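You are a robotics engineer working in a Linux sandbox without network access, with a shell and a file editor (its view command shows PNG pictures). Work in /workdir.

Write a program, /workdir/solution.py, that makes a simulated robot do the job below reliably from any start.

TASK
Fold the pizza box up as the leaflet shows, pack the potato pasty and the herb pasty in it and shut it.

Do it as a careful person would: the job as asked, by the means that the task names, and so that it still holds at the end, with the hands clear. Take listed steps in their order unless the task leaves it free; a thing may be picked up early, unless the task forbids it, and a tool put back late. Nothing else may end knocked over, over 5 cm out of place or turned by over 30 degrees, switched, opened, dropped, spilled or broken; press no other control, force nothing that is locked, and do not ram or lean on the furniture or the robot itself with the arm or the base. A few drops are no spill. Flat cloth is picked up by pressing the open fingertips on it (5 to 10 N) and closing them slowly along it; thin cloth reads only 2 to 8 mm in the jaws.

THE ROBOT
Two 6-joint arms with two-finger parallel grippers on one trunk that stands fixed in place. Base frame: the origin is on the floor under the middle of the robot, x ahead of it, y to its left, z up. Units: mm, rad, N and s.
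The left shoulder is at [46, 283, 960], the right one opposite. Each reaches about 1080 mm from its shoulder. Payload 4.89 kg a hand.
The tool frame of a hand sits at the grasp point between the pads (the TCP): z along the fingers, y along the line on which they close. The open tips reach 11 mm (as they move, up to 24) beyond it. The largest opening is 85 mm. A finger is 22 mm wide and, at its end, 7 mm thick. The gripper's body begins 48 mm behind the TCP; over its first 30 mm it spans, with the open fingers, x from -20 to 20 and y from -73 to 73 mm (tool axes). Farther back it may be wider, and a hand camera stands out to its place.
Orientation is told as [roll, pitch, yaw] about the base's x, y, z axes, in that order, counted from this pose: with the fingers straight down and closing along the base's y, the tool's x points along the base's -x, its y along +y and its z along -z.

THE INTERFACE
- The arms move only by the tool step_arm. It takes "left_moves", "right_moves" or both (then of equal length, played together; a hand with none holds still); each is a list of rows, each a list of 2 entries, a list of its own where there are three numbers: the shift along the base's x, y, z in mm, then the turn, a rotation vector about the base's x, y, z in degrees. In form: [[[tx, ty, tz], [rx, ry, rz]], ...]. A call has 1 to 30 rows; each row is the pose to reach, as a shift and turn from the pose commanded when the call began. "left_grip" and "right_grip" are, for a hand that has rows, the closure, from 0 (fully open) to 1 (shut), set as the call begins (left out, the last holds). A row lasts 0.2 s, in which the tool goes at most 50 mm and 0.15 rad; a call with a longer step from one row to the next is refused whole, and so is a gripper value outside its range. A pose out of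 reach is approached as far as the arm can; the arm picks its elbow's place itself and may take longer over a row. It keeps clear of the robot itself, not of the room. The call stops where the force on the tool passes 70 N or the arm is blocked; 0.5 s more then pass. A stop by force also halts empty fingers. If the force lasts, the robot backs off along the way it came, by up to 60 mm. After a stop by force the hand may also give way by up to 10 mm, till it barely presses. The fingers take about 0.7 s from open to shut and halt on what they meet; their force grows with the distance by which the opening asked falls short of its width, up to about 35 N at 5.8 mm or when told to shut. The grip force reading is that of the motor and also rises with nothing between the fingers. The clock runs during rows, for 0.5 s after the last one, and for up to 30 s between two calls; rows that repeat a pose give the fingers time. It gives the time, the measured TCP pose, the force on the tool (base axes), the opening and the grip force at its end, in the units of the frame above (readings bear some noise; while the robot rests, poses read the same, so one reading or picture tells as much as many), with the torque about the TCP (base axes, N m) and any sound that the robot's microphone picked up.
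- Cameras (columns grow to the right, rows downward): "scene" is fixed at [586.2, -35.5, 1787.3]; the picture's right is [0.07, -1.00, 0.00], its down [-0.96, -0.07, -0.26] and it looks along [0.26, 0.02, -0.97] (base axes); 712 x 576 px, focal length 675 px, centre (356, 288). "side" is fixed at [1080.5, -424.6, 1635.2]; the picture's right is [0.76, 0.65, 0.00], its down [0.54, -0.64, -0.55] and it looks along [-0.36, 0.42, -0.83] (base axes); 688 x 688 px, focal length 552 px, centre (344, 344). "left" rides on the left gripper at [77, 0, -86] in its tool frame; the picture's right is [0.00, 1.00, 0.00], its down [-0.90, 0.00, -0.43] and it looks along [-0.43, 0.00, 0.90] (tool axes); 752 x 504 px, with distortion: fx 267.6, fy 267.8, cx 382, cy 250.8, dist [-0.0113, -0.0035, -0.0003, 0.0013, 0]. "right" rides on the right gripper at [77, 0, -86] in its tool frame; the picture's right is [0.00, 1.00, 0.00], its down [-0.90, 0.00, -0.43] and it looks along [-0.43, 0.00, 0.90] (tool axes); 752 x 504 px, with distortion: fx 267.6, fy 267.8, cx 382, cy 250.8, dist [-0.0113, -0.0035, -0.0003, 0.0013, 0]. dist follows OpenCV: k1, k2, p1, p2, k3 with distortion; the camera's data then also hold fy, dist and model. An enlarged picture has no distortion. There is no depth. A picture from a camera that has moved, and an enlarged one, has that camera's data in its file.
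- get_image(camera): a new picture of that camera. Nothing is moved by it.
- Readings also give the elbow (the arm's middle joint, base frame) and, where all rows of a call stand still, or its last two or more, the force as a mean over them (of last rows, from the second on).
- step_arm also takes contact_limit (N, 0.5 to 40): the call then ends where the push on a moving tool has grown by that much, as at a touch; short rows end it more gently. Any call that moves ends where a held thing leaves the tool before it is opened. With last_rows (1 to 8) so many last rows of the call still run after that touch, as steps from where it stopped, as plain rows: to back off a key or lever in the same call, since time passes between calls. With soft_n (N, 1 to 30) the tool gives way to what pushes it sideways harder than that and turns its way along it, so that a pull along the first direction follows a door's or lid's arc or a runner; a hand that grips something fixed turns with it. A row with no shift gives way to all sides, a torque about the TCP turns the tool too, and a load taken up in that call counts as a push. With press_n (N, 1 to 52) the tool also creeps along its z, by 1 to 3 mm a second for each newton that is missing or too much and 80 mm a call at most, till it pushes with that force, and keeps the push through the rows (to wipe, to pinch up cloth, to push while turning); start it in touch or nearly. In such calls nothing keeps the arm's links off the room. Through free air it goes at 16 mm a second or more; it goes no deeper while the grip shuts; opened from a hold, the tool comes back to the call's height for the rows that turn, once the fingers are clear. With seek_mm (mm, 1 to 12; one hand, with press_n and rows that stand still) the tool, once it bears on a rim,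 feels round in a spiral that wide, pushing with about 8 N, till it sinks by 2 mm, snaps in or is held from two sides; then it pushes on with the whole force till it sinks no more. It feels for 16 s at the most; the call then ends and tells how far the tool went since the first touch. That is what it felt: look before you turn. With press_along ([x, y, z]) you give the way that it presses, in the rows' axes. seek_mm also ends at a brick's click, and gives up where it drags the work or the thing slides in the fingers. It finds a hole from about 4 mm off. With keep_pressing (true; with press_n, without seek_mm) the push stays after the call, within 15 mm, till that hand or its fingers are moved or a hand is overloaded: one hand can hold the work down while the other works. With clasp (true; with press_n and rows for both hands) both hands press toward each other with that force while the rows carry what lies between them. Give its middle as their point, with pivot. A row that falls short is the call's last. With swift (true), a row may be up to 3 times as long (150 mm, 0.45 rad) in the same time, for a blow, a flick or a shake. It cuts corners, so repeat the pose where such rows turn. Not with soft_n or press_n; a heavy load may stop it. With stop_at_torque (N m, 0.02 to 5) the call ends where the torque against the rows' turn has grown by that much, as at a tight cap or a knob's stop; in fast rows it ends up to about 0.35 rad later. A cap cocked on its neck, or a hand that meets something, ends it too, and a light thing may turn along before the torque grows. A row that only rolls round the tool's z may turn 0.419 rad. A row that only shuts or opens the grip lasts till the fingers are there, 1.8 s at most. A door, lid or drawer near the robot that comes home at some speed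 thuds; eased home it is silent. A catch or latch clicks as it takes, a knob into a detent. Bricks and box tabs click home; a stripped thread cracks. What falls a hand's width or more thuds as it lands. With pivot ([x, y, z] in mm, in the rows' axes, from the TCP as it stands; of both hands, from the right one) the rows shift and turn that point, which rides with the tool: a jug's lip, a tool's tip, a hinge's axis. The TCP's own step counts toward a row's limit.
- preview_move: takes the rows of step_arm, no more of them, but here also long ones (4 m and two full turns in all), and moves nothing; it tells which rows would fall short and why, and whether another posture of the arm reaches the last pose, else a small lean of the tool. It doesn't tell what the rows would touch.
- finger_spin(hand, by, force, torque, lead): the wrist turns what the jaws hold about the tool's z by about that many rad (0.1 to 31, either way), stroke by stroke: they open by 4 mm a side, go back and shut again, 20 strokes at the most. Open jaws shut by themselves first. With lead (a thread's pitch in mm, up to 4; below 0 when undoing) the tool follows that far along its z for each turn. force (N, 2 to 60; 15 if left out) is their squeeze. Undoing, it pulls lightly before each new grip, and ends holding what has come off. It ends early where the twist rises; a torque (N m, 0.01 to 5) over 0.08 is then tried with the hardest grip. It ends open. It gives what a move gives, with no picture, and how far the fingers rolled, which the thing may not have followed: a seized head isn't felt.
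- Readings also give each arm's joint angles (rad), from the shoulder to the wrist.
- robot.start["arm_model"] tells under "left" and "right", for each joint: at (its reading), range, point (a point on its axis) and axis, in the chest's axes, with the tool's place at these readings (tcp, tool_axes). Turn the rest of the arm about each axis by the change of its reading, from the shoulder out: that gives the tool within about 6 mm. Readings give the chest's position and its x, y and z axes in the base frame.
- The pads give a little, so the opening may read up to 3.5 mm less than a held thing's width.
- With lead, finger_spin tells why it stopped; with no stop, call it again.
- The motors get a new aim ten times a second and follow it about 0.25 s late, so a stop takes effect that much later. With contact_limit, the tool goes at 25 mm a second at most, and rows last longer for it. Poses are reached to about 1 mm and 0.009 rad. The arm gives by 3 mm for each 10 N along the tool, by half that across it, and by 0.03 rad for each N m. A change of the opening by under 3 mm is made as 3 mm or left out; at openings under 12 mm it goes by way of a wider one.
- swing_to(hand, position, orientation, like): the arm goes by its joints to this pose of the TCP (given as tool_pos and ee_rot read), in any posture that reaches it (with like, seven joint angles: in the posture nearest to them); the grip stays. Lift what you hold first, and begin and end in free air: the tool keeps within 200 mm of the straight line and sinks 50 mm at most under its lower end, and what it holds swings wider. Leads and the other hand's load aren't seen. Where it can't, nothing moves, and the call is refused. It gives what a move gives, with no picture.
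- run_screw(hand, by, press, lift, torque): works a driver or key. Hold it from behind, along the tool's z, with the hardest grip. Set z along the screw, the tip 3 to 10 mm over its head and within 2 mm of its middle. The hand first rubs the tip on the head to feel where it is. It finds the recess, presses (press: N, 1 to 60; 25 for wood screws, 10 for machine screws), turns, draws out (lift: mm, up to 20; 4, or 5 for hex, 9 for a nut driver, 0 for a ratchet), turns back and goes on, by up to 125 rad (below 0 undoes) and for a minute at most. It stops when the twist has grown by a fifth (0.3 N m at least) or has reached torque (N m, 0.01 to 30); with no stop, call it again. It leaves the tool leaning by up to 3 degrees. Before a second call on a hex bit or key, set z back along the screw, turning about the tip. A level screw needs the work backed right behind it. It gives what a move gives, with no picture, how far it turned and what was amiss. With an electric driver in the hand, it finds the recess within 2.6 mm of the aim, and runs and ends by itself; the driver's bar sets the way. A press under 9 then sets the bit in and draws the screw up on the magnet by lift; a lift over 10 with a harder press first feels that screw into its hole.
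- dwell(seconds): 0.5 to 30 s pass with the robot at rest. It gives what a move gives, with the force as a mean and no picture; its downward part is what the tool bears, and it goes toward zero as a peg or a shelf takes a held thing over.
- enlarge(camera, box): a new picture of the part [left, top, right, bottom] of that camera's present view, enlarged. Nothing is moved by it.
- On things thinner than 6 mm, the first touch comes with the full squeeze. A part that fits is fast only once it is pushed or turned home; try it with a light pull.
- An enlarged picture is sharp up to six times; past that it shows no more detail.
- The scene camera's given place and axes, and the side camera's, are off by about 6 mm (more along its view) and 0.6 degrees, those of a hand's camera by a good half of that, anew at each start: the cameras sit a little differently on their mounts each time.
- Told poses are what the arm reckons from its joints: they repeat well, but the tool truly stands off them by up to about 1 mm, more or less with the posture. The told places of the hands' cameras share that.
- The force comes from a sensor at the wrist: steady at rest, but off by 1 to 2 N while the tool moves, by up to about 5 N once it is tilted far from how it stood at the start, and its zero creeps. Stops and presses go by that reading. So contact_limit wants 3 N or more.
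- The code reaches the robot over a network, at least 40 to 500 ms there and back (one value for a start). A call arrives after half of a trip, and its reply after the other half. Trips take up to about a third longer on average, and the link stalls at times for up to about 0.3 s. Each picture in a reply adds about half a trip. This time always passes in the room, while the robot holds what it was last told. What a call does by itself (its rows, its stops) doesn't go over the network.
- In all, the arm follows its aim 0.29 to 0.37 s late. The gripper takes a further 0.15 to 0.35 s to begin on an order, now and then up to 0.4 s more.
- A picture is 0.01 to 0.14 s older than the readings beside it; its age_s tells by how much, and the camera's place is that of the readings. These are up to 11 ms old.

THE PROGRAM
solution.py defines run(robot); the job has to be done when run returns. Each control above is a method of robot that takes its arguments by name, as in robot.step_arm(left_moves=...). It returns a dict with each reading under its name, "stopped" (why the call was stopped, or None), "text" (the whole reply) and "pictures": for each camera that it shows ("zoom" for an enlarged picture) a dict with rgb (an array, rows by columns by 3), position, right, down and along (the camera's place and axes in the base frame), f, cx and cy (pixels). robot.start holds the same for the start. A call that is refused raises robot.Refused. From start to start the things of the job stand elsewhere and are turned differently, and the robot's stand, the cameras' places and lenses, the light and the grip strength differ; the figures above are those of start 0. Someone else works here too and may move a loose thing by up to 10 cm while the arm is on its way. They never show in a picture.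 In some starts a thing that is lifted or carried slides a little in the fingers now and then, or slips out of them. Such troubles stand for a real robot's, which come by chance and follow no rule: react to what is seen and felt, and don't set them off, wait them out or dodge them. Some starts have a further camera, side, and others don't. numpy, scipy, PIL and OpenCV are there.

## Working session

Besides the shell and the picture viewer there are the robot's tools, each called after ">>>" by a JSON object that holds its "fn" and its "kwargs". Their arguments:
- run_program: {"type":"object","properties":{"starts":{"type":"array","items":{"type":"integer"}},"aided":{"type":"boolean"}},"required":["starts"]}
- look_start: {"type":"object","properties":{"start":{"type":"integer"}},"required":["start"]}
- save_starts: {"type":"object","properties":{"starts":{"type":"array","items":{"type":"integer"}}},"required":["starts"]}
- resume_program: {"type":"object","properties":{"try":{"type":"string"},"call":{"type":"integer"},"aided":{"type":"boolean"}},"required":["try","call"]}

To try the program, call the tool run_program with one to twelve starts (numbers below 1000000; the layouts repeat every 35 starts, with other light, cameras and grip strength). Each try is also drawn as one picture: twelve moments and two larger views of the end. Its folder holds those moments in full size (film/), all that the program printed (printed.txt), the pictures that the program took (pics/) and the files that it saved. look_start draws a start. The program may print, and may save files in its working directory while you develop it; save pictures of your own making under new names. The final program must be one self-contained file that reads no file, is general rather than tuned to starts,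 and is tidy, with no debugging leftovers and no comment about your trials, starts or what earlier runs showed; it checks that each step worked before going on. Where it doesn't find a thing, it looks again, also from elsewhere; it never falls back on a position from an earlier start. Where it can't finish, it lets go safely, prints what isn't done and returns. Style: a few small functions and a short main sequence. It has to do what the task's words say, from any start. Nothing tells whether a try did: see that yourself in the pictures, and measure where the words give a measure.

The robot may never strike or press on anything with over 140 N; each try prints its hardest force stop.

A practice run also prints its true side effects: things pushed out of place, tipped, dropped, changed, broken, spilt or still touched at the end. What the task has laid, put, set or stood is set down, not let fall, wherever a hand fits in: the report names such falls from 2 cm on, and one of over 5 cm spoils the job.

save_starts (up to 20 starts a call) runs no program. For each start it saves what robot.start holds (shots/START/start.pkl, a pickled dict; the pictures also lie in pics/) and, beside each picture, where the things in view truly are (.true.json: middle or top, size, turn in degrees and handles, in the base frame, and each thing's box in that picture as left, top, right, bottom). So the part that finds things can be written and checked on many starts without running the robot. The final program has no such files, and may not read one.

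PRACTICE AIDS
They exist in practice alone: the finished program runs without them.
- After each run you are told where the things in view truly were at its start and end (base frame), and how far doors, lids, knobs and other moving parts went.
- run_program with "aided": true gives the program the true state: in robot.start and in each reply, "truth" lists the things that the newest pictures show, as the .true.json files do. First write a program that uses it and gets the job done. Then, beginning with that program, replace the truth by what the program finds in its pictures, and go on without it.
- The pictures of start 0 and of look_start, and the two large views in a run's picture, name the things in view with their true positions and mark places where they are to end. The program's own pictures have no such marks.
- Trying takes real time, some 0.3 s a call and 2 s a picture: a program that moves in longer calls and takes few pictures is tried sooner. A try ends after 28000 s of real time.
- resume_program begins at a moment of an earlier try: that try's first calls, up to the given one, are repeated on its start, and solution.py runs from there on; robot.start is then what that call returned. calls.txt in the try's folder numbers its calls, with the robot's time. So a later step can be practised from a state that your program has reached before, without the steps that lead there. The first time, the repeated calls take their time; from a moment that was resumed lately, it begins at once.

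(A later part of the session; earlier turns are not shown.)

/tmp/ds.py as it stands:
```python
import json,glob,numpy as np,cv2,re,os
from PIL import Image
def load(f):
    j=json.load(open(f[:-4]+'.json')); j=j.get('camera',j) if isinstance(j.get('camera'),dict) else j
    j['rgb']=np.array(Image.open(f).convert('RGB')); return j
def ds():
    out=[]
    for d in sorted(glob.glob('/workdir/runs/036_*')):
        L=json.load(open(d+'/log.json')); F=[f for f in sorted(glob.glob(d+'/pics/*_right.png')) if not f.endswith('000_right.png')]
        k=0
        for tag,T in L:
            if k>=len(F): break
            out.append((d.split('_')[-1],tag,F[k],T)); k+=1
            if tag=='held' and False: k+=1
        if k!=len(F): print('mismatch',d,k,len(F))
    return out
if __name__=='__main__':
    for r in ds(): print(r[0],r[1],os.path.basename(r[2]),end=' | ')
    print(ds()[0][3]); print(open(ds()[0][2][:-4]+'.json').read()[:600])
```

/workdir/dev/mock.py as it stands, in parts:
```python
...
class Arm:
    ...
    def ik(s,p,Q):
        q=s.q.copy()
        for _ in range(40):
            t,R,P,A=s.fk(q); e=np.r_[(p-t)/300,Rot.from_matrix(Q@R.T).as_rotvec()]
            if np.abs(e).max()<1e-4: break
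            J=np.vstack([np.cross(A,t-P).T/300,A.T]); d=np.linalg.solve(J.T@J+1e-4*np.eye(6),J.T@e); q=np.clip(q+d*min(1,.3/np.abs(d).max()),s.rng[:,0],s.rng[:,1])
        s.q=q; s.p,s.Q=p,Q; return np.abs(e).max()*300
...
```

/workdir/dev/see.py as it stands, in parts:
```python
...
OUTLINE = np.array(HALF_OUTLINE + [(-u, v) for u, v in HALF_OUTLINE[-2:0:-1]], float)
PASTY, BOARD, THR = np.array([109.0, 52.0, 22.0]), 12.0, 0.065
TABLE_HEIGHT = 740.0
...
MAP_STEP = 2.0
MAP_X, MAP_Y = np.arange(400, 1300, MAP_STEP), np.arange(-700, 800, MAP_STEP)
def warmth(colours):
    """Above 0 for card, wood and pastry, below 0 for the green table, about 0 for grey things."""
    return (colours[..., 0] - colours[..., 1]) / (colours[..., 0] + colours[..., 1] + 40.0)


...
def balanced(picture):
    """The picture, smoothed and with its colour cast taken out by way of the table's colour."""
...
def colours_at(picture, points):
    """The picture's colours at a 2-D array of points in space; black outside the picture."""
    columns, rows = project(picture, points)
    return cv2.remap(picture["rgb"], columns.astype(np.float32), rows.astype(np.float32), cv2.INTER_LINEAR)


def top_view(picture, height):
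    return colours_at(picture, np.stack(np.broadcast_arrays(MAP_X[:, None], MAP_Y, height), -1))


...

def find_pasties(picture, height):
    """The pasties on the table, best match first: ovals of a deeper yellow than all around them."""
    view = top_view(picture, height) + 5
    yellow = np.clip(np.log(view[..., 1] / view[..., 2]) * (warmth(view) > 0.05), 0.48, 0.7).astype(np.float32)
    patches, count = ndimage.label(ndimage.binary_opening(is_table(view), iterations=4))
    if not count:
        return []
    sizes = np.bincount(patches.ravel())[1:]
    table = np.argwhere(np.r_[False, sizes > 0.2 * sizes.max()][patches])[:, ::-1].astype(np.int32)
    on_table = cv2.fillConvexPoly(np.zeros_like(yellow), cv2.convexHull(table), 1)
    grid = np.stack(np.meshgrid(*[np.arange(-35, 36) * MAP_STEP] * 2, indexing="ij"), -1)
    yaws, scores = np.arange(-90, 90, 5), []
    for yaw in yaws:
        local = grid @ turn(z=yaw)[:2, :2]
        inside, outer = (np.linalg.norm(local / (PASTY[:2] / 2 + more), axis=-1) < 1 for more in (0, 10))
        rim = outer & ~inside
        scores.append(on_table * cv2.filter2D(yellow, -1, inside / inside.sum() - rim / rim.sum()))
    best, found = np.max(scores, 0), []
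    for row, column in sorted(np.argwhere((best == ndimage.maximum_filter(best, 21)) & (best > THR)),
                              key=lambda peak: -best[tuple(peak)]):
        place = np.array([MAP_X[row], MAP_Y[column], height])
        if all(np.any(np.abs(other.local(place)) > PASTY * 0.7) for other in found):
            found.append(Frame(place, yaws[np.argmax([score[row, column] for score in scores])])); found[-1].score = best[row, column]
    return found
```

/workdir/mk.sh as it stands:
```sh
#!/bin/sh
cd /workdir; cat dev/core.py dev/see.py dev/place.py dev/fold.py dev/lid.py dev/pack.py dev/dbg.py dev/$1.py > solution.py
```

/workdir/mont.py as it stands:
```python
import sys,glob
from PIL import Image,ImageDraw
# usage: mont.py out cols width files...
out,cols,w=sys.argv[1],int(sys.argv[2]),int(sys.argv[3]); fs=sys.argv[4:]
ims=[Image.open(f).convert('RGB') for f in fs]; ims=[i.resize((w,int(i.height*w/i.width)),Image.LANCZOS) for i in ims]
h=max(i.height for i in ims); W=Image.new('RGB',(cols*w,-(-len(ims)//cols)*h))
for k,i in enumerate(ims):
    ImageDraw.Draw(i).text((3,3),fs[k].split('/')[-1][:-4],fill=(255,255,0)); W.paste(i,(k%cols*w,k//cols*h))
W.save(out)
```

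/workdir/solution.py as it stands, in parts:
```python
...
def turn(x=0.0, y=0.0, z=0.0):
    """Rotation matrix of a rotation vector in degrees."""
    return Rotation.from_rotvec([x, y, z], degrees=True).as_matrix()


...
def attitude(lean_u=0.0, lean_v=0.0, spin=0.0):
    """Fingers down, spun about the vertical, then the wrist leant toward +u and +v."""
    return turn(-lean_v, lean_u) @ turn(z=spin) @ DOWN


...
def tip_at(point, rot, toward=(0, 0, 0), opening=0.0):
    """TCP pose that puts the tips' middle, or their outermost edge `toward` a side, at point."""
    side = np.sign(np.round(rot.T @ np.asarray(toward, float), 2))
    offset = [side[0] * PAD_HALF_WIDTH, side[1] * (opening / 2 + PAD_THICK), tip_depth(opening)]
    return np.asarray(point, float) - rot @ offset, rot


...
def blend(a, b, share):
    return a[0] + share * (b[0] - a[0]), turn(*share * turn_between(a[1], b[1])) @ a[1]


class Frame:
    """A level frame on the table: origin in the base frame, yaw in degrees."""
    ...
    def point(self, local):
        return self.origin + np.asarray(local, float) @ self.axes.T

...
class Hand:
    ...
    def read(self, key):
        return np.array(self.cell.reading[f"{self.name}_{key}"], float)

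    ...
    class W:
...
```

View /tmp/m.png

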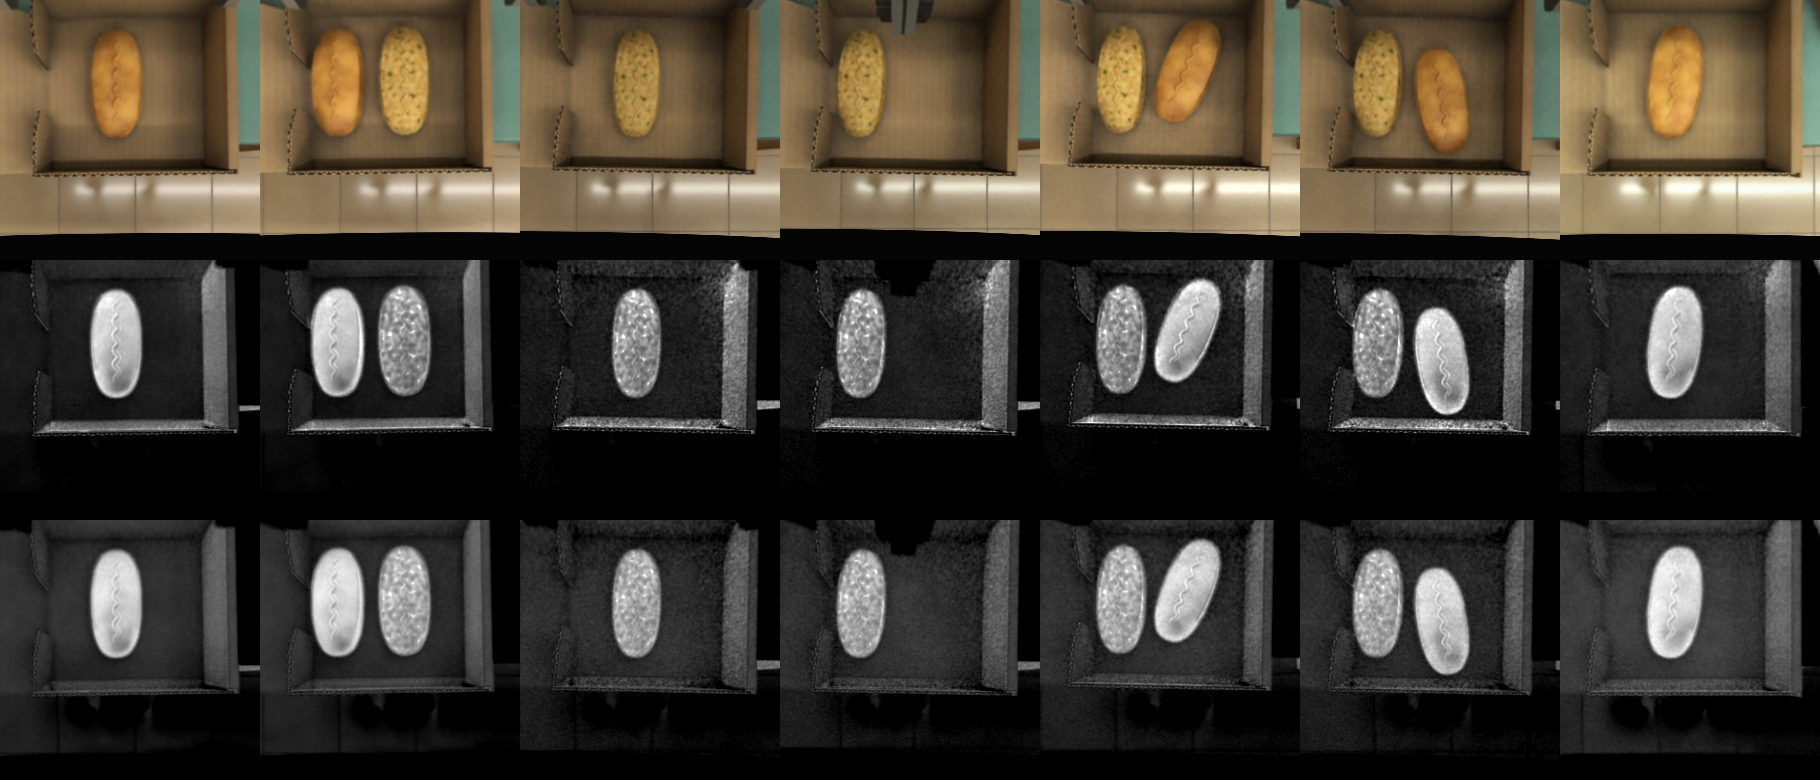

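```bash
cd /workdir && python3 - <<'EOF'
import re
s=open('dev/see.py').read()
i=s.index('def find_pasties')
s=s[:i]+'''def yellowness(colours):
    """High for pastry, lower for wood and card; everything else counts as card."""
    return np.maximum(np.log((colours[..., 1] + 25) / (colours[..., 2] + 25)) * (warmth(colours) > 0.04), 0.36)


def oval_grid(half, step):
    return np.stack(np.broadcast_arrays(*np.ix_(*[np.arange(-n, n + 1, step) for n in half]), 0.0), -1)


def measure_pasty(picture, rough):
    """Middle and turn of the yellow patch at a place, if it has a pasty's size; else None."""
    grid = oval_grid((84, 54), 1.0)
    yellow = ndimage.gaussian_filter(yellowness(colours_at(picture, rough.point(grid))), 1.5)
    radius = np.linalg.norm(grid / (PASTY / 2), axis=-1)
    inside, around = np.median(yellow[radius < 0.8]), np.quantile(yellow[np.abs(radius - 1.45) < 0.15], 0.6)
    patches = ndimage.binary_fill_holes(yellow > around + min(0.5 * (inside - around), 0.07))
    patches = ndimage.label(ndimage.binary_opening(patches, np.ones((3, 3)), iterations=7))[0]
    if inside < around + 0.05 or not patches[84, 54]:
        return None
    points = grid[patches == patches[84, 54]]
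    spread, axes = np.linalg.eigh(np.cov(points[:, :2].T))
    width, length = 4 * np.sqrt(spread)
    if not (100 < length < 130 and 44 < width < 72):
        return None
    f = Frame(rough.point(points.mean(0)), rough.yaw + np.degrees(np.arctan(axes[1, 1] / axes[0, 1]))); f.score=(length,width,inside-around); return f


def find_pasties(picture, height):
    """The pasties in a picture: ovals of a deeper yellow than all around them."""
    yellow = np.minimum(yellowness(top_view(picture, height)), 0.6).astype(np.float32)
    yaws, scores = np.arange(-90, 90, 10), []
    for yaw in yaws:
        local = oval_grid((70, 70), MAP_STEP) @ turn(z=yaw)
        inside, outer = (np.linalg.norm(local / (PASTY / 2 + more), axis=-1) < 1 for more in (0, 12))
        rim = outer & ~inside
        scores.append(cv2.filter2D(yellow, -1, inside / inside.sum() - rim / rim.sum()))
    best, found = np.max(scores, 0), []
    for row, column in np.argwhere((best == ndimage.maximum_filter(best, 21)) & (best > 0.04)):
        yaw = yaws[np.argmax([score[row, column] for score in scores])]
        pasty = measure_pasty(picture, Frame((MAP_X[row], MAP_Y[column], height), yaw))
        if pasty and all(np.linalg.norm(other.local(pasty.origin)) > 30 for other in found):
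            found.append(pasty); pasty.score+=(best[row,column],)
    return found


'''
open('dev/see.py','w').write(s)
EOF
./mk.sh full; cat > /tmp/ev.py <<'EOF'
import sys; sys.path.insert(0,'/tmp')
from ds import *
import importlib.util,pickle,collections,time
sp=importlib.util.spec_from_file_location('solution','/workdir/solution.py'); S=importlib.util.module_from_spec(sp); sp.loader.exec_module(S)
np.set_printoptions(precision=2,suppress=True,linewidth=200)
R=collections.defaultdict(list); N=('potato pasty','herb pasty')
def ev(name,tag,p,T,target=False):
    F=S.find_pasties(S.balanced(p),763); got=set()
    for f in F:
        n=min(N,key=lambda n:np.linalg.norm(f.origin-T[n]['centre'])); e=f.local(T[n]['centre'])
        if np.linalg.norm(e)>30: print('FP',name,tag,f.origin.round(),np.array(f.score)); continue
        got.add(n); R[tag].append([abs(e[0]),abs(e[1]),abs((f.yaw-T[n]['yaw']+90)%180-90),*f.score])
    for n in set(N)-got: print('miss',name,tag,n[0],end='; ')
for st,tag,f,T in ds():
    if tag!='held': ev(st+os.path.basename(f)[:3],tag,load(f),T)
for i in range(20):
    st=pickle.load(open(f'/workdir/shots/{i}/start.pkl','rb'))
    T={x['name']:x for c in st['pictures'] for x in json.load(open(f'/workdir/shots/{i}/pics/000_{c}.true.json'))['things']}
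    for k in('scene',): ev(i,k,st['pictures'][k],T)
print()
for k,v in R.items(): v=np.array(v); print(k,len(v),'med',np.median(v,0),'max',v.max(0),'min',v.min(0)[3:])
for f in ['034_start0/pics/275','034_start0/pics/307','035_start7/pics/288','035_start7/pics/294','035_start7/pics/338','035_start7/pics/359','035_start15/pics/301','035_start7/pics/308','035_start7/pics/320']:
    t=time.time(); print(f,[(x.origin[:2].round(),round(x.yaw),np.array(x.score)) for x in S.find_pasties(S.balanced(load('/workdir/runs/'+f+'_right.png')),757)],round(time.time()-t,1))
EOF
python3 /tmp/ev.py
```

```text
miss start1041 h50off h; miss start1050 h50 p; miss start12060 h50 p; FP start13050 h50 [ 842. -480.  763.] [121.19  57.62   0.08   0.05]
FP start13059 h90 [ 726. -555.  763.] [107.84  63.04   0.08   0.04]
FP start13064 h50off [ 794. -520.  763.] [114.34  54.03   0.09   0.06]
miss start13064 h50off p; FP start13079 after [ 725. -578.  763.] [107.78  59.06   0.08   0.04]
FP start15052 over [ 804. -463.  763.] [129.67  71.97   0.1    0.05]
miss start15060 h50off h; miss start2051 h50off h; FP start9042 h50off [ 918. -606.  763.] [116.52  57.46   0.07   0.05]
FP start9054 h50off [ 782. -637.  763.] [110.12  53.24   0.08   0.06]
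miss start9054 h50off p; 
over 32 med [  1.31   2.71   0.49 112.48  55.1    0.18   0.15] max [  6.38   5.02   2.62 116.64  61.97   0.26   0.2 ] min [109.71  53.14   0.12   0.09]
h90 28 med [  2.61   1.62   1.53 110.9   55.74   0.18   0.14] max [ 11.11   4.27   7.17 117.97  61.6    0.27   0.18] min [100.52  50.77   0.13   0.1 ]
h50 26 med [  3.2    1.76   1.14 111.81  55.35   0.18   0.13] max [  7.36   8.16  13.08 118.05  62.45   0.27   0.17] min [100.15  49.59   0.12   0.1 ]
h50off 23 med [  2.53   1.33   1.35 110.75  54.88   0.18   0.14] max [  7.83   3.9   12.6  116.63  61.78   0.26   0.17] min [103.61  50.5    0.13   0.1 ]
after 16 med [  2.19   1.03   0.52 111.8   54.64   0.18   0.14] max [  7.11   4.33   1.71 116.65  60.38   0.23   0.17] min [107.32  51.06   0.11   0.07]
scene 40 med [  7.01   4.15   0.55 113.97  55.29   0.17   0.14] max [ 26.65  16.83   2.9  116.48  58.86   0.23   0.19] min [111.97  52.94   0.12   0.1 ]
034_start0/pics/275 [(array([633., 109.]), 0, array([109.64,  53.15,   0.28,   0.21]))] 0.3
034_start0/pics/307 [(array([632., 147.]), 1, array([108.98,  54.75,   0.28,   0.22])), (array([634.,  81.]), 1, array([109.07,  52.67,   0.2 ,   0.18])), (array([ 815., -237.]), 92, array([128.61,  66.38,   0.07,   0.04]))] 0.3
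035_start7/pics/288 [(array([630., 109.]), -1, array([107.85,  48.61,   0.19,   0.17]))] 0.3
035_start7/pics/294 [(array([631., 144.]), -2, array([106.95,  48.67,   0.19,   0.17]))] 0.3
035_start7/pics/338 [(array([631., 143.]), -2, array([107.79,  49.43,   0.2 ,   0.17])), (array([639.,  79.]), -22, array([108.63,  52.27,   0.26,   0.21]))] 0.3
035_start7/pics/359 [(array([613.,  84.]), 10, array([110.06,  51.93,   0.26,   0.21])), (array([631., 147.]), -2, array([107.42,  49.11,   0.19,   0.17]))] 0.3
035_start15/pics/301 [(array([687., 111.]), -7, array([115.06,  55.69,   0.3 ,   0.21])), (array([911., -15.]), -36, array([121.88,  66.94,   0.18,   0.1 ]))] 0.3
035_start7/pics/308 [(array([1018., -210.]), -65, array([112.41,  65.73,   0.22,   0.11]))] 0.3
035_start7/pics/320 [(array([1019., -211.]), -64, array([111.86,  65.35,   0.21,   0.12]))] 0.3
```

```bash
cd /workdir && cat > /tmp/ev2.py <<'EOF'
import sys; sys.path.insert(0,'/tmp')
from ds import *
import importlib.util,pickle,collections,time
sp=importlib.util.spec_from_file_location('solution','/workdir/solution.py'); S=importlib.util.module_from_spec(sp); sp.loader.exec_module(S)
np.set_printoptions(precision=1,suppress=True,linewidth=200)
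N=('potato pasty','herb pasty'); last=None
for st,tag,f,T in ds():
    if tag=='over': k=0 if last!=st else 1; last=st; print(); print(st,end=' ')
    if tag in('held','after'): continue
    n=sorted(N,key=lambda n:-np.linalg.norm(np.array(T[n]['centre'][:2])-[60,-420]))[k]
    F=S.find_pasties(S.balanced(load(f)),763); x=min(F,key=lambda f:np.linalg.norm(f.origin-T[n]['centre']))
    print(n[0],tag,x.local(T[n]['centre'])[:2],round((x.yaw-T[n]['yaw']+90)%180-90,1),end=' | ')
EOF
python3 /tmp/ev2.py; python3 mont.py /tmp/m.png 4 450 runs/036_start13/pics/{050,059}_right.png runs/036_start15/pics/052_right.png runs/036_start9/pics/054_right.png
```

```text
start1 p over [-0.3  3.5] 0.2 | p h90 [ 0.1 -2.2] 0.0 | p h50 [ 1.1 -2.3] 0.4 | p h50off [ 1.4 -2.9] 0.7 | 
start1 h over [-2.1  3.3] -0.2 | h h90 [-1.5 -1.9] -0.2 | h h50 [-0.7 -1.7] -0.4 | h h50off [-0.3 -2.6] 0.2 | 
start10 h over [ 0.6 -3.4] 0.2 | 
start10 p over [ 0.1 -4.1] 1.1 | p h90 [0.6 0.6] 1.0 | p h50 [0.5 0.8] 0.7 | p h50off [-0.   0.7] 2.3 | 
start12 p over [ 5.3 -2.7] -0.3 | p h90 [ 5.4 -2.9] -0.3 | p h50 [ 5.6 -2.6] -0.1 | p h50off [ 5.9 -1.2] 0.2 | 
start12 h over [ 6.  -2.4] -0.4 | h h90 [-6.2  0.5] 0.3 | h h50 [-6.1  0.6] -0.1 | h h50off [-6.6 -0.8] 0.7 | 
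start13 p over [ 1.7 -1.6] 0.3 | p h90 [3.9 0.4] -0.3 | p h50 [6.3 0.6] -0.6 | p h50off [5.5 0.8] -0.4 | 
start13 h over [ 0.3 -2.1] -0.2 | h h90 [2.3 0.3] 0.2 | h h50 [4.  0.6] -0.0 | h h50off [3.2 0.3] 0.5 | 
start15 h over [2.1 3.4] -0.2 | 
start15 p over [1.7 0.9] -0.3 | p h90 [1.1 1.2] -0.6 | p h50 [0.8 1.1] -0.9 | p h50off [0.4 1.3] -0.0 | 
start16 h over [-0.2  1.5] 0.2 | h h90 [-3.2 -2. ] 0.2 | h h50 [-2.9 -1.5] 0.1 | h h50off [-3.1 -2.3] 1.0 | 
start16 p over [0.8 1.8] 0.0 | p h90 [-2.4 -1.2] -0.0 | p h50 [-2.5 -1.2] 0.4 | p h50off [-2.9 -1.9] 1.0 | 
start2 p over [1.3 0. ] 0.9 | p h90 [ 2.2 -1.2] 1.2 | p h50 [ 2.3 -1.2] 1.2 | p h50off [ 2.2 -1.2] 2.0 | 
start2 h over [-0.7  0.7] 0.5 | h h90 [ 0.3 -0. ] 1.2 | h h50 [-0.2 -0.5] 1.1 | h h50off [ 0.2 -0.4] 1.9 | 
start9 p over [ 1.2 -2.7] 0.7 | p h90 [3.9 0.4] -0.0 | p h50 [5.1 0.6] -0.5 | p h50off [4.8 1.6] -0.5 | 
start9 h over [ 1.3 -3.3] 0.7 | h h90 [ 4.  -0.2] 0.3 | h h50 [3.5 0.2] -0.0 | h h50off [3.6 0.8] 0.2 | 
```

View /tmp/m.png

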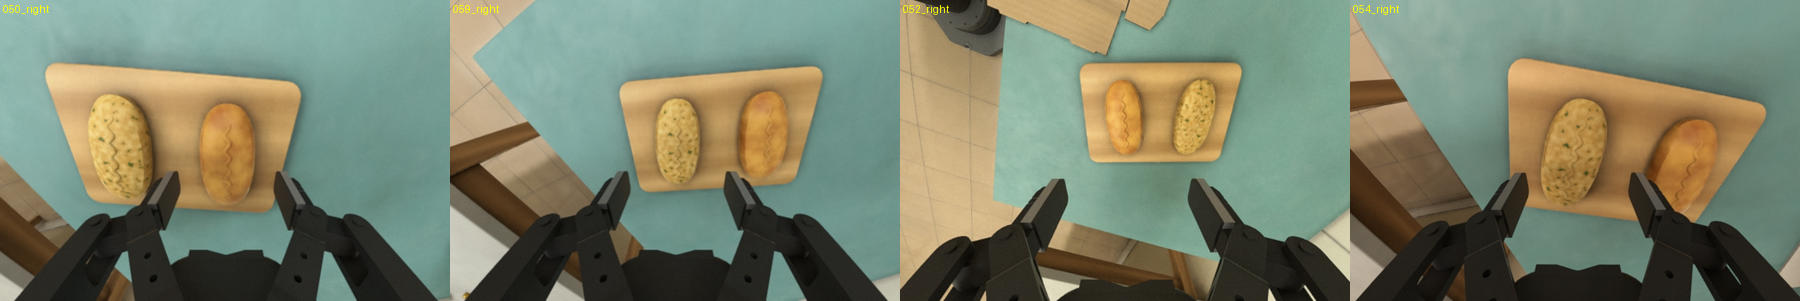

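```bash
cd /workdir && sed -i 's/f.score=(length,width,inside-around)/f.score=(length,width,inside-around,inside)/' dev/see.py && ./mk.sh full && python3 /tmp/ev.py | grep -v '^03' | sed 's/miss [^;]*; //g'; cat > /tmp/ev3.py <<'EOF'
import sys; sys.path.insert(0,'/tmp')
from ds import *
import importlib.util,pickle,collections,time
sp=importlib.util.spec_from_file_location('solution','/workdir/solution.py'); S=importlib.util.module_from_spec(sp); sp.loader.exec_module(S)
np.set_printoptions(precision=2,suppress=True,linewidth=200)
for f in sorted(glob.glob('/workdir/runs/03[3-6]*/pics/*_scene.png')):
    if '000_' in f or '002_' in f: continue
    print(f[14:],[(x.origin[:2].astype(int).tolist(),np.array(x.score[2:])) for x in S.find_pasties(S.balanced(load(f)),763)])
EOF
python3 /tmp/ev3.py | sed 's/array//g' | cut -c1-200 | tail -24
```

```text
FP start13050 h50 [ 842. -480.  763.] [121.19  57.62   0.08   0.44   0.05]
FP start13059 h90 [ 726. -555.  763.] [107.84  63.04   0.08   0.44   0.04]
FP start13064 h50off [ 794. -520.  763.] [114.34  54.03   0.09   0.45   0.06]
FP start13079 after [ 725. -578.  763.] [107.78  59.06   0.08   0.44   0.04]
FP start15052 over [ 804. -463.  763.] [129.67  71.97   0.1    0.46   0.05]
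FP start9042 h50off [ 918. -606.  763.] [116.52  57.46   0.07   0.43   0.05]
FP start9054 h50off [ 782. -637.  763.] [110.12  53.24   0.08   0.44   0.06]

over 32 med [  1.31   2.71   0.49 112.48  55.1    0.18   0.58   0.15] max [  6.38   5.02   2.62 116.64  61.97   0.26   0.64   0.2 ] min [109.71  53.14   0.12   0.53   0.09]
h90 28 med [  2.61   1.62   1.53 110.9   55.74   0.18   0.6    0.14] max [ 11.11   4.27   7.17 117.97  61.6    0.27   0.66   0.18] min [100.52  50.77   0.13   0.53   0.1 ]
h50 26 med [  3.2    1.76   1.14 111.81  55.35   0.18   0.58   0.13] max [  7.36   8.16  13.08 118.05  62.45   0.27   0.66   0.17] min [100.15  49.59   0.12   0.52   0.1 ]
h50off 23 med [  2.53   1.33   1.35 110.75  54.88   0.18   0.6    0.14] max [  7.83   3.9   12.6  116.63  61.78   0.26   0.64   0.17] min [103.61  50.5    0.13   0.52   0.1 ]
after 16 med [  2.19   1.03   0.52 111.8   54.64   0.18   0.59   0.14] max [  7.11   4.33   1.71 116.65  60.38   0.23   0.66   0.17] min [107.32  51.06   0.11   0.55   0.07]
scene 40 med [  7.01   4.15   0.55 113.97  55.29   0.17   0.57   0.14] max [ 26.65  16.83   2.9  116.48  58.86   0.23   0.64   0.19] min [111.97  52.94   0.12   0.53   0.1 ]
033_start0/pics/001_scene.png [([876, -250], ([0.2 , 0.61, 0.15], dtype=float32)), ([969, -285], ([0.12, 0.54, 0.11], dtype=float32))]
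033_start0/pics/003_scene.png [([876, -249], ([0.19, 0.6 , 0.15], dtype=float32)), ([969, -285], ([0.13, 0.54, 0.11], dtype=float32))]
033_start0/pics/026_scene.png [([830, -138], ([0.25, 0.61, 0.21], dtype=float32)), ([969, -285], ([0.13, 0.54, 0.11], dtype=float32))]
033_start10/pics/001_scene.png [([1001, -172], ([0.2 , 0.61, 0.15], dtype=float32)), ([1086, -225], ([0.12, 0.55, 0.1 ], dtype=float32))]
033_start10/pics/003_scene.png [([1001, -172], ([0.2 , 0.61, 0.15], dtype=float32)), ([1086, -225], ([0.12, 0.55, 0.1 ], dtype=float32))]
033_start10/pics/033_scene.png [([820, 39], ([0.24, 0.6 , 0.2 ], dtype=float32)), ([1086, -225], ([0.12, 0.55, 0.1 ], dtype=float32))]
033_start7/pics/001_scene.png [([913, -215], ([0.13, 0.55, 0.1 ], dtype=float32)), ([1007, -182], ([0.2 , 0.62, 0.14], dtype=float32))]
033_start7/pics/003_scene.png [([913, -215], ([0.13, 0.55, 0.1 ], dtype=float32)), ([1007, -182], ([0.2 , 0.62, 0.13], dtype=float32))]
033_start7/pics/031_scene.png [([739, 61], ([0.19, 0.55, 0.17], dtype=float32)), ([1007, -182], ([0.2 , 0.62, 0.13], dtype=float32))]
034_start0/pics/257_scene.png [([876, -250], ([0.2 , 0.61, 0.15], dtype=float32)), ([969, -286], ([0.12, 0.55, 0.11], dtype=float32))]
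034_start0/pics/283_scene.png [([648, 136], ([0.23, 0.59, 0.2 ], dtype=float32)), ([969, -285], ([0.13, 0.55, 0.11], dtype=float32))]
035_start15/pics/278_scene.png [([798, -86], ([0.21, 0.62, 0.16], dtype=float32)), ([888, -48], ([0.12, 0.54, 0.1 ], dtype=float32))]
035_start15/pics/303_scene.png [([672, 115], ([0.25, 0.61, 0.21], dtype=float32)), ([888, -48], ([0.12, 0.54, 0.1 ], dtype=float32))]
035_start7/pics/256_scene.png [([913, -215], ([0.13, 0.56, 0.1 ], dtype=float32)), ([1007, -182], ([0.2 , 0.63, 0.13], dtype=float32))]
035_start7/pics/296_scene.png [([621, 168], ([0.18, 0.54, 0.16], dtype=float32)), ([1007, -182], ([0.19, 0.62, 0.13], dtype=float32))]
036_start1/pics/031_scene.png [([763, -117], ([0.14, 0.54, 0.12], dtype=float32)), ([808, -206], ([0.19, 0.59, 0.16], dtype=float32))]
036_start10/pics/031_scene.png [([1001, -172], ([0.2 , 0.61, 0.15], dtype=float32)), ([1086, -225], ([0.12, 0.55, 0.1 ], dtype=float32))]
036_start12/pics/040_scene.png [([793, -227], ([0.15, 0.54, 0.13], dtype=float32)), ([892, -224], ([0.2 , 0.6 , 0.17], dtype=float32))]
036_start13/pics/042_scene.png [([784, -276], ([0.15, 0.55, 0.12], dtype=float32)), ([823, -184], ([0.22, 0.63, 0.16], dtype=float32))]
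036_start15/pics/040_scene.png [([798, -81], ([0.21, 0.63, 0.15], dtype=float32)), ([889, -43], ([0.12, 0.55, 0.1 ], dtype=float32))]
036_start16/pics/051_scene.png [([745, -118], ([0.22, 0.6 , 0.2 ], dtype=float32)), ([824, -176], ([0.16, 0.54, 0.15], dtype=float32))]
036_start2/pics/041_scene.png [([781, -144], ([0.14, 0.54, 0.12], dtype=float32)), ([858, -208], ([0.19, 0.6 , 0.16], dtype=float32))]
036_start9/pics/032_scene.png [([786, -417], ([0.14, 0.55, 0.12], dtype=float32)), ([827, -326], ([0.21, 0.61, 0.17], dtype=float32))]
```

```bash
cd /workdir && python3 - <<'EOF'
s=open('dev/see.py').read()
s=s.replace("if inside < around + 0.05 or not patches[84, 54]:","if inside < max(0.485, around + 0.05) or not patches[84, 54]:")
s=s.replace("""    f = Frame(rough.point(points.mean(0)), rough.yaw + np.degrees(np.arctan(axes[1, 1] / axes[0, 1]))); f.score=(length,width,inside-around,inside); return f""","""    return Frame(rough.point(points.mean(0)), rough.yaw + np.degrees(np.arctan(axes[1, 1] / axes[0, 1])))""")
s=s.replace("found.append(pasty); pasty.score+=(best[row,column],)","found.append(pasty)")
s=s.replace("PASTY, BOARD, THR = np.array([109.0, 52.0, 22.0]), 12.0, 0.065","PASTY, BOARD = np.array([109.0, 52.0, 22.0]), 12.0")
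s=s.replace("def oval_grid(half, step):\n","def level_grid(half, step):\n").replace("oval_grid","level_grid")
open('dev/see.py','w').write(s)
EOF
./mk.sh full; cat > /tmp/r.py <<'EOF'
import sys,json,pickle,numpy as np,importlib.util; sys.path.insert(0,'/workdir/dev')
import mock
sp=importlib.util.spec_from_file_location('solution','/workdir/solution.py'); S=importlib.util.module_from_spec(sp); sp.loader.exec_module(S)
def ok(p,R):
    a=mock.Arm('right'); 
    for k in np.linspace(0,1,6)[1:]: e=a.ik(a.p+(p-a.p)*k,S.blend((p,a.Q),(p,R),k)[1])
    return e<0.5
for lean in (0,8,12,24,35):
  for z in (754,800,850):
    r=next(r for r in range(1150,800,-5) if ok(*S.tip_at((60+r,-420,z),S.attitude(-lean),opening=50))); print((lean,z,r),end=' ')
print()
for i in range(20):
    st=pickle.load(open(f'/workdir/shots/{i}/start.pkl','rb'))
    T={x['name']:x for c in st['pictures'] for x in json.load(open(f'/workdir/shots/{i}/pics/000_{c}.true.json'))['things']}
    b=[v for k,v in T.items() if 'board' in k][0]; s=f"{i} board {b['centre'][:2]} {b['yaw']}"
    for n in('potato pasty','herb pasty'):
        c=np.array(T[n]['centre']); aw=c[:2]-[60,-420]; r=np.linalg.norm(aw); rel=(T[n]['yaw']-np.degrees(np.arctan2(aw[1],aw[0]))+90)%180-90
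        s+=f" | {n[0]} r{r:.0f} yaw{T[n]['yaw']:.0f} rel{rel:.0f}"
    print(s, [k for k in T if 'pizza' not in k and 'pasty' not in k and 'board' not in k])
EOF
python3 /tmp/r.py
```

```text
(0, 754, 920) (0, 800, 920) (0, 850, 910) (8, 754, 960) (8, 800, 955) (8, 850, 950) (12, 754, 975) (12, 800, 975) (12, 850, 965) (24, 754, 1025) (24, 800, 1020) (24, 850, 1020) (35, 754, 1055) (35, 800, 1055) (35, 850, 1055) Traceback (most recent call last):
  File "/tmp/r.py", line 15, in <module>
    b=[v for k,v in T.items() if 'board' in k][0]; s=f"{i} board {b['centre'][:2]} {b['yaw']}"
      ~~~~~~~~~~~~~~~~~~~~~~~~~~~~~~~~~~~~~~~~^^^
IndexError: list index out of range
```

```bash
cd /workdir && sed -i "s/    b=\[v for.*/    s=str(i)/; s/^for lean in (0,8,12,24,35):/for lean in ():/" /tmp/r.py && python3 /tmp/r.py
```

```text
0 | p r829 yaw-105 rel62 | h r915 yaw-114 rel57 []
1 | p r784 yaw32 rel16 | h r772 yaw23 rel-0 []
2 | p r831 yaw56 rel41 | h r775 yaw47 rel26 []
3 | p r881 yaw110 rel-84 | h r780 yaw101 rel87 []
4 | p r966 yaw129 rel-69 | h r870 yaw120 rel-76 []
5 | p r895 yaw87 rel75 | h r801 yaw78 rel64 []
6 | p r898 yaw72 rel62 | h r814 yaw63 rel50 []
7 | p r980 yaw114 rel-79 | h r882 yaw105 rel-87 []
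8 | p r943 yaw71 rel63 | h r859 yaw62 rel51 []
9 | p r761 yaw161 rel-26 | h r715 yaw152 rel-28 []
10 | p r969 yaw-118 rel47 | h r1039 yaw-127 rel42 []
11 | p r837 yaw-169 rel-7 | h r822 yaw-178 rel-10 []
12 | p r849 yaw99 rel87 | h r750 yaw90 rel77 []
13 | p r783 yaw162 rel-35 | h r724 yaw153 rel-37 []
14 | p r800 yaw-75 rel-85 | h r901 yaw-84 rel86 []
15 | p r827 yaw-62 rel-86 | h r927 yaw-71 rel85 []
16 | p r782 yaw-129 rel27 | h r824 yaw-138 rel24 []
17 | p r716 yaw-33 rel-53 | h r802 yaw-42 rel-65 []
18 | p r851 yaw-135 rel24 | h r888 yaw-144 rel21 []
19 | p r848 yaw52 rel34 | h r803 yaw43 rel19 []
```

```bash
cd /workdir && cat > /tmp/ev2.py <<'EOF'
import sys; sys.path.insert(0,'/tmp')
from ds import *
import importlib.util,pickle,collections,time
sp=importlib.util.spec_from_file_location('solution','/workdir/solution.py'); S=importlib.util.module_from_spec(sp); sp.loader.exec_module(S)
np.set_printoptions(precision=1,suppress=True,linewidth=200)
N=('potato pasty','herb pasty'); last=None
for st,tag,f,T in ds():
    if tag!='held': continue
    t=max(T.values(),key=lambda t:t['centre'][2]); p=S.balanced(load(f))
    for d in (0,10,-10):
        r=S.Frame(t['centre'],t['yaw']); x=S.measure_pasty(p,S.Frame(r.point((d,0,0)),t['yaw']+3))
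        print(st,t['name'][0],t['centre'][2],t['tilt'],x and (x.local(t['centre'])[:2],round((x.yaw-t['yaw']+90)%180-90,1)),end=' | ')
    print()
EOF
python3 /tmp/ev2.py; grep -h -i "grip\|held\|VARI" runs/036_*/printed.txt | cut -c1-120; grep -h "grip\|felt\|lifted\|set:" runs/03[45]_*/printed.txt | cut -c1-130
```

```text
start12 p 763.0 0 (array([7.5, 0.4]), np.float64(-1.7)) | start12 p 763.0 0 (array([7.6, 0.4]), np.float64(-1.8)) | start12 p 763.0 0 (array([7.4, 0.4]), np.float64(-1.7)) | 
start13 h 777.0 0 (array([-5.4,  0.2]), np.float64(-0.2)) | start13 h 777.0 0 (array([-6. , -0.4]), np.float64(0.1)) | start13 h 777.0 0 (array([-5.7,  0.4]), np.float64(-0.1)) | 
start15 p 778.0 0 (array([2.2, 0.2]), np.float64(1.1)) | start15 p 778.0 0 (array([2.1, 0.2]), np.float64(1.1)) | start15 p 778.0 0 (array([2. , 0.2]), np.float64(1.1)) | 
start16 p 777.0 0 (array([3.8, 3.1]), np.float64(6.1)) | start16 p 777.0 0 (array([3.7, 3.2]), np.float64(5.9)) | start16 p 777.0 0 (array([3.7, 3.2]), np.float64(5.9)) | 
start9 h 777.0 0 (array([-2.7, -0.2]), np.float64(-0.2)) | start9 h 777.0 0 (array([-2.8, -0.3]), np.float64(-0.3)) | start9 h 777.0 0 (array([-2.9, -0.3]), np.float64(-0.0)) | 
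VARIANT land25
VARIANT none
VARIANT skew51
92s grip: e=[0.4 0.4 1.1] F=[ 0.1 -0.   1.6] w=51.5  51 2.1
102s held: e=[0.3 0.5 0.3] F=[-0.4  0.  -0.2] w=56.4  0.1
VARIANT minus3
96s grip: e=[0.4 0.4 0.7] F=[-0.8  0.   1. ] w=49.9  48.5 3.7
105s held: e=[0.3 0.5 0. ] F=[-0.4  0.6 -1.2] w=49.9  3.7
VARIANT full
78s grip: e=[-0.5  0.6  0.2] F=[-0.  -0.3  0.1] w=52.0  0 22.1
86s held: e=[-0.2  0.1 -0.2] F=[-0.5  0.3 -1. ] w=52.0  21.3
VARIANT skewsoft
115s grip: e=[0.4 0.6 0.7] F=[0.2 0.4 0.8] w=62.4  62.0 0.0
118s grip: e=[0.4 0.6 0.8] F=[0.3 0.2 0.8] w=60.8  60.5 1.2
122s grip: e=[0.4 0.6 0.8] F=[ 0.2 -0.   0.8] w=60.0  59.0 0.8
126s grip: e=[0.4 0.6 1.1] F=[0.3 0.3 0.9] w=57.6  57.5 5.0
134s held: e=[0.2 0.6 0.6] F=[ 0.3 -0.  -0.8] w=57.6  5.4
VARIANT land10
VARIANT minus5
76s grip: e=[-0.4 -0.1  0.5] F=[ 0.9 -1.2  1.5] w=49.3  46 7.6
85s held: e=[-0.7  0.2  0. ] F=[ 0.  -0.3 -1.3] w=49.3  6.7
262s back lifted: e=[-1.8  1.5 -2. ] F=[-6.4  0.7 -3.7] w=0.0 box [2 2 1] 1 Ls=90 Rs=90 Lfe=90 Rfe=90 Lbe=92 Rbe=90 F=89 T=93 I=86
379s felt: e=[-0.2  0.   0. ] F=[ 0.7 -0.2  0.9] w=76.0   12.429945825397692
381s gripped: e=[ 0.5 -0.  -0.2] F=[ 0.1 -0.7  0. ] w=52.1   51.0 1.6
383s lifted: e=[-0.3 -0.3 -0.3] F=[ 0.5 -0.8 -0.4] w=52.1 box [-3 -1  2] 1 Ls=90 Rs=90 Lbe=92 Rbe=90 F=89 T=93 I=86 B=28 Rw=57 fla
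391s set: e=[0. 0. 0.] F=[ 0.6 -0.3  0.4] w=51.7   False 2.1
416s felt: e=[-1.8 -2.2  0. ] F=[ 0.4 -0.2  1.1] w=76.0   12.729945825397646
419s gripped: e=[-1.2 -2.2 -0.1] F=[ 0.5 -0.2  0.2] w=51.2   51.0 1.0
423s gripped: e=[-1.5 -2.2 -0.3] F=[ 0.6 -0.   0.4] w=50.4   49.5 2.3
424s lifted: e=[-1.3 -2.3  0.1] F=[ 0.9 -0.5 -0.9] w=50.4 box [-4 -1  2] 1 Ls=90 Rs=90 Lbe=92 Rbe=90 F=89 T=93 I=86 B=28 Rw=57 fla
431s set: e=[0. 0. 0.] F=[ 0.2 -1.4 -0.7] w=50.4   False 2.6
226s front lifted: e=[ 0.2 -0.3  0.3] F=[ 0.5 -2.7 -0.4] w=0.0 box [-1 -1  1] 0 Lfe=93 F=91 T=4 I=3
318s back lifted: e=[-2.2  1.6 -2.2] F=[-6.3  3.4 -6.9] w=0.0 box [0 4 1] 0 B=91 lid=6 Lw=6
440s felt: e=[-0.1 -0.5  0. ] F=[0.1 0.  1.7] w=76.0  11.629945825397627
443s gripped: e=[-0.1 -0.4  0.1] F=[-0.4 -0.6  0. ] w=51.6  51.0 1.1
446s gripped: e=[-0.7 -0.4 -0. ] F=[-0.5 -0.3  0.2] w=51.6  49.9 3.7
447s lifted: e=[-0.5 -0.4 -0.4] F=[ 0.1 -0.1 -1.4] w=51.6 box [-4 -2  2] 0 3.2 None
453s set: e=[0. 0. 0.] F=[ 0.1  0.4 -0.4] w=51.6  False 2.5
200s front lifted: e=[-0.  -0.7 -0.5] F=[ 1.2 -1.3 -0.6] w=0.0 box [ 0 -1  1] -2 F=90 T=4 I=2
299s back lifted: e=[-2.   0.4 -1.8] F=[-5.1  3.8 -5.2] w=0.0 box [1 3 1] -1 B=91 lid=6 Lw=6
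430s felt: e=[-0.8 -0.1  0. ] F=[-0.2  0.5  0.8] w=76.4  11.929945825397692
432s gripped: e=[-0.7 -0.3 -0.2] F=[-0.1  0.1 -0.9] w=51.5  51.0 0.5
436s gripped: e=[0. 0. 0.] F=[-0.1 -0.4  0. ] w=49.9  49.8 0.1
439s gripped: e=[-0.2  0.1  0.1] F=[-0.4  0.3  0.1] w=49.2  48.199999999999996 2.5
443s gripped: e=[0. 0. 0.] F=[-0.3  0.1  0.2] w=56.8  47.5 0.0
446s gripped: e=[-0.3 -0.1 -0.3] F=[-0.9  0.3  0.6] w=47.6  47.0 1.8
450s gripped: e=[-0.2 -0.1  0.5] F=[-0.   0.1  0.5] w=46.5  45.9 4.5
451s lifted: e=[-0.3 -0.2 -0.2] F=[-0.2  0.7 -1.3] w=46.5 box [-2 -1  2] -1 4.7 None
460s set: e=[0. 0. 0.] F=[-0.1 -0.1  0. ] w=46.5  False 3.9
501s felt: e=[-0.  -0.4  0. ] F=[0.6 0.8 0.5] w=75.9  11.20131515089836
505s gripped: e=[-0.5 -0.6  1.7] F=[0.7 1.4 3.4] w=55.7  51.0 20.7
506s lifted: e=[-0.2 -1.  -0.6] F=[ 0.6  0.2 -1.1] w=54.5 box [-3 -1  2] -1 17.0 None
514s set: e=[0. 0. 0.] F=[1.6 0.7 1. ] w=54.5  False 15.6
531s felt: e=[0.3 0.3 0. ] F=[-0.2  0.2  0.7] w=63.2  5.550613350109931
535s gripped: e=[-0.3  0.5  0.4] F=[-0.2 -0.3  2.1] w=52.9  51.0 8.3
537s lifted: e=[-0.5  0.3 -0.3] F=[ 0.1  0.2 -1.5] w=52.9 box [-3 -1  2] -1 7.4 None
542s set: e=[0. 0. 0.] F=[ 0.2  0.3 -0.1] w=52.9  False 7.4
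```

```bash
cd /workdir && cat > /tmp/ev2.py <<'EOF'
import sys; sys.path.insert(0,'/tmp')
from ds import *
import importlib.util,pickle,collections,time
src=open('/workdir/solution.py').read().replace("    if not (100 < length","    W.append((round(length,1),round(width,1),round(float(inside),2),rough.origin[:2].astype(int).tolist()))\n    if not (100 < length")
S={'W':[]}; exec(src,S)
for f in sorted(glob.glob('/workdir/runs/035_start7/pics/*_right.png')):
    if int(os.path.basename(f)[:3])<250: continue
    S['W'].clear(); S['find_pasties'](S['balanced'](load(f)),763 if os.path.basename(f)[:3] in('260','263','258','261','262','264','308','320','299','302') else 755); print(os.path.basename(f),[tuple(map(str,w)) for w in S['W'] if 90<w[0]<135])
EOF
python3 /tmp/ev2.py | tr -d "'"; sed -n '/^4[2-9][0-9]s\|^5[0-9][0-9]s/p' runs/035_start7/printed.txt | grep see | cut -c1-200; ls runs/035_start7 runs/035_start7/film
```

```text
259_right.png [(114.7, 53.4, 0.54, [920, -242]), (107.6, 57.8, 0.61, [1016, -206])]
262_right.png [(110.8, 51.0, 0.55, [920, -238]), (109.3, 55.2, 0.62, [1012, -206])]
280_right.png [(114.3, 60.7, 0.62, [1016, -208])]
288_right.png [(108.8, 49.0, 0.55, [630, 108]), (94.3, 37.8, 0.58, [1026, -230])]
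294_right.png [(108.0, 49.2, 0.55, [632, 144])]
302_right.png [(108.7, 63.2, 0.65, [1010, -212])]
308_right.png [(108.8, 63.9, 0.65, [1010, -212])]
314_right.png [(118.3, 57.6, 0.6, [1018, -212])]
320_right.png [(108.4, 63.8, 0.64, [1010, -212])]
331_right.png [(104.5, 76.0, 0.56, [1050, -214])]
338_right.png [(108.7, 50.0, 0.56, [632, 144]), (110.4, 52.4, 0.62, [640, 78])]
341_right.png [(109.4, 49.2, 0.56, [632, 146]), (110.4, 52.4, 0.62, [640, 80])]
344_right.png [(109.0, 49.2, 0.55, [632, 146]), (111.0, 52.3, 0.62, [640, 80])]
352_right.png [(108.0, 48.3, 0.54, [632, 146])]
359_right.png [(110.8, 52.7, 0.62, [614, 84]), (108.4, 49.5, 0.55, [632, 148])]
422s see  [1010 -204] -65 s0.15 (p err [6 5 0] 1) [ 920 -238] -75 s0.13 (h err [3 2 0] 0)
424s see  [1012 -206] -65 s0.15 (p err [3 4 0] 1) [ 920 -238] -75 s0.14 (h err [3 2 0] 0)
464s see  [630 110] 0 s0.16 (h err [ 3  2 -9] 1) [1008 -216] -35 s0.12 (p err [ 2 13  0] 31) [648  14] 0 s0.07 (h err [-15  98  -9] 1)
476s see  [622 168] 0 s0.15 (h err [ 12 -20  -9] 3) [1006 -182] -65 s0.12 (p err [27 -1  0] 1)
480s see  [1008 -212] -60 s0.11 (p err [ 0 10  0] 6)
484s see  [1010 -200] -40 s0.11 (p err [10 -1  0] 26)
488s see  [1008 -202] -65 s0.15 (p err [8 6 0] 1)
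492s see  [1010 -198] -40 s0.11 (p err [11 -2  0] 26)
520s see  [638  78] -20 s0.19 (p err [ 4  5 -9] 3) [650 138] -15 s0.09 (h err [-18   6  -9] -12)
523s see  [664  68] -30 s0.09 (p err [-25   1  -9] -7)
525s see  [654  72] -35 s0.12 (p err [-14   1  -9] -12)
547s see  [624  84] 0 s0.14 (p err [-9  3 -9] -9) [652 142] -15 s0.09 (h err [-20   5  -9] -12)
runs/035_start7:
calls.txt
film
film.png
pics
printed.txt
solution.py

runs/035_start7/film:
00_0s.png
01_26s.png
02_66s.png
03_90s.png
04_117s.png
05_153s.png
06_214s.png
07_265s.png
08_331s.png
09_413s.png
10_531s.png
11_605s.png
```

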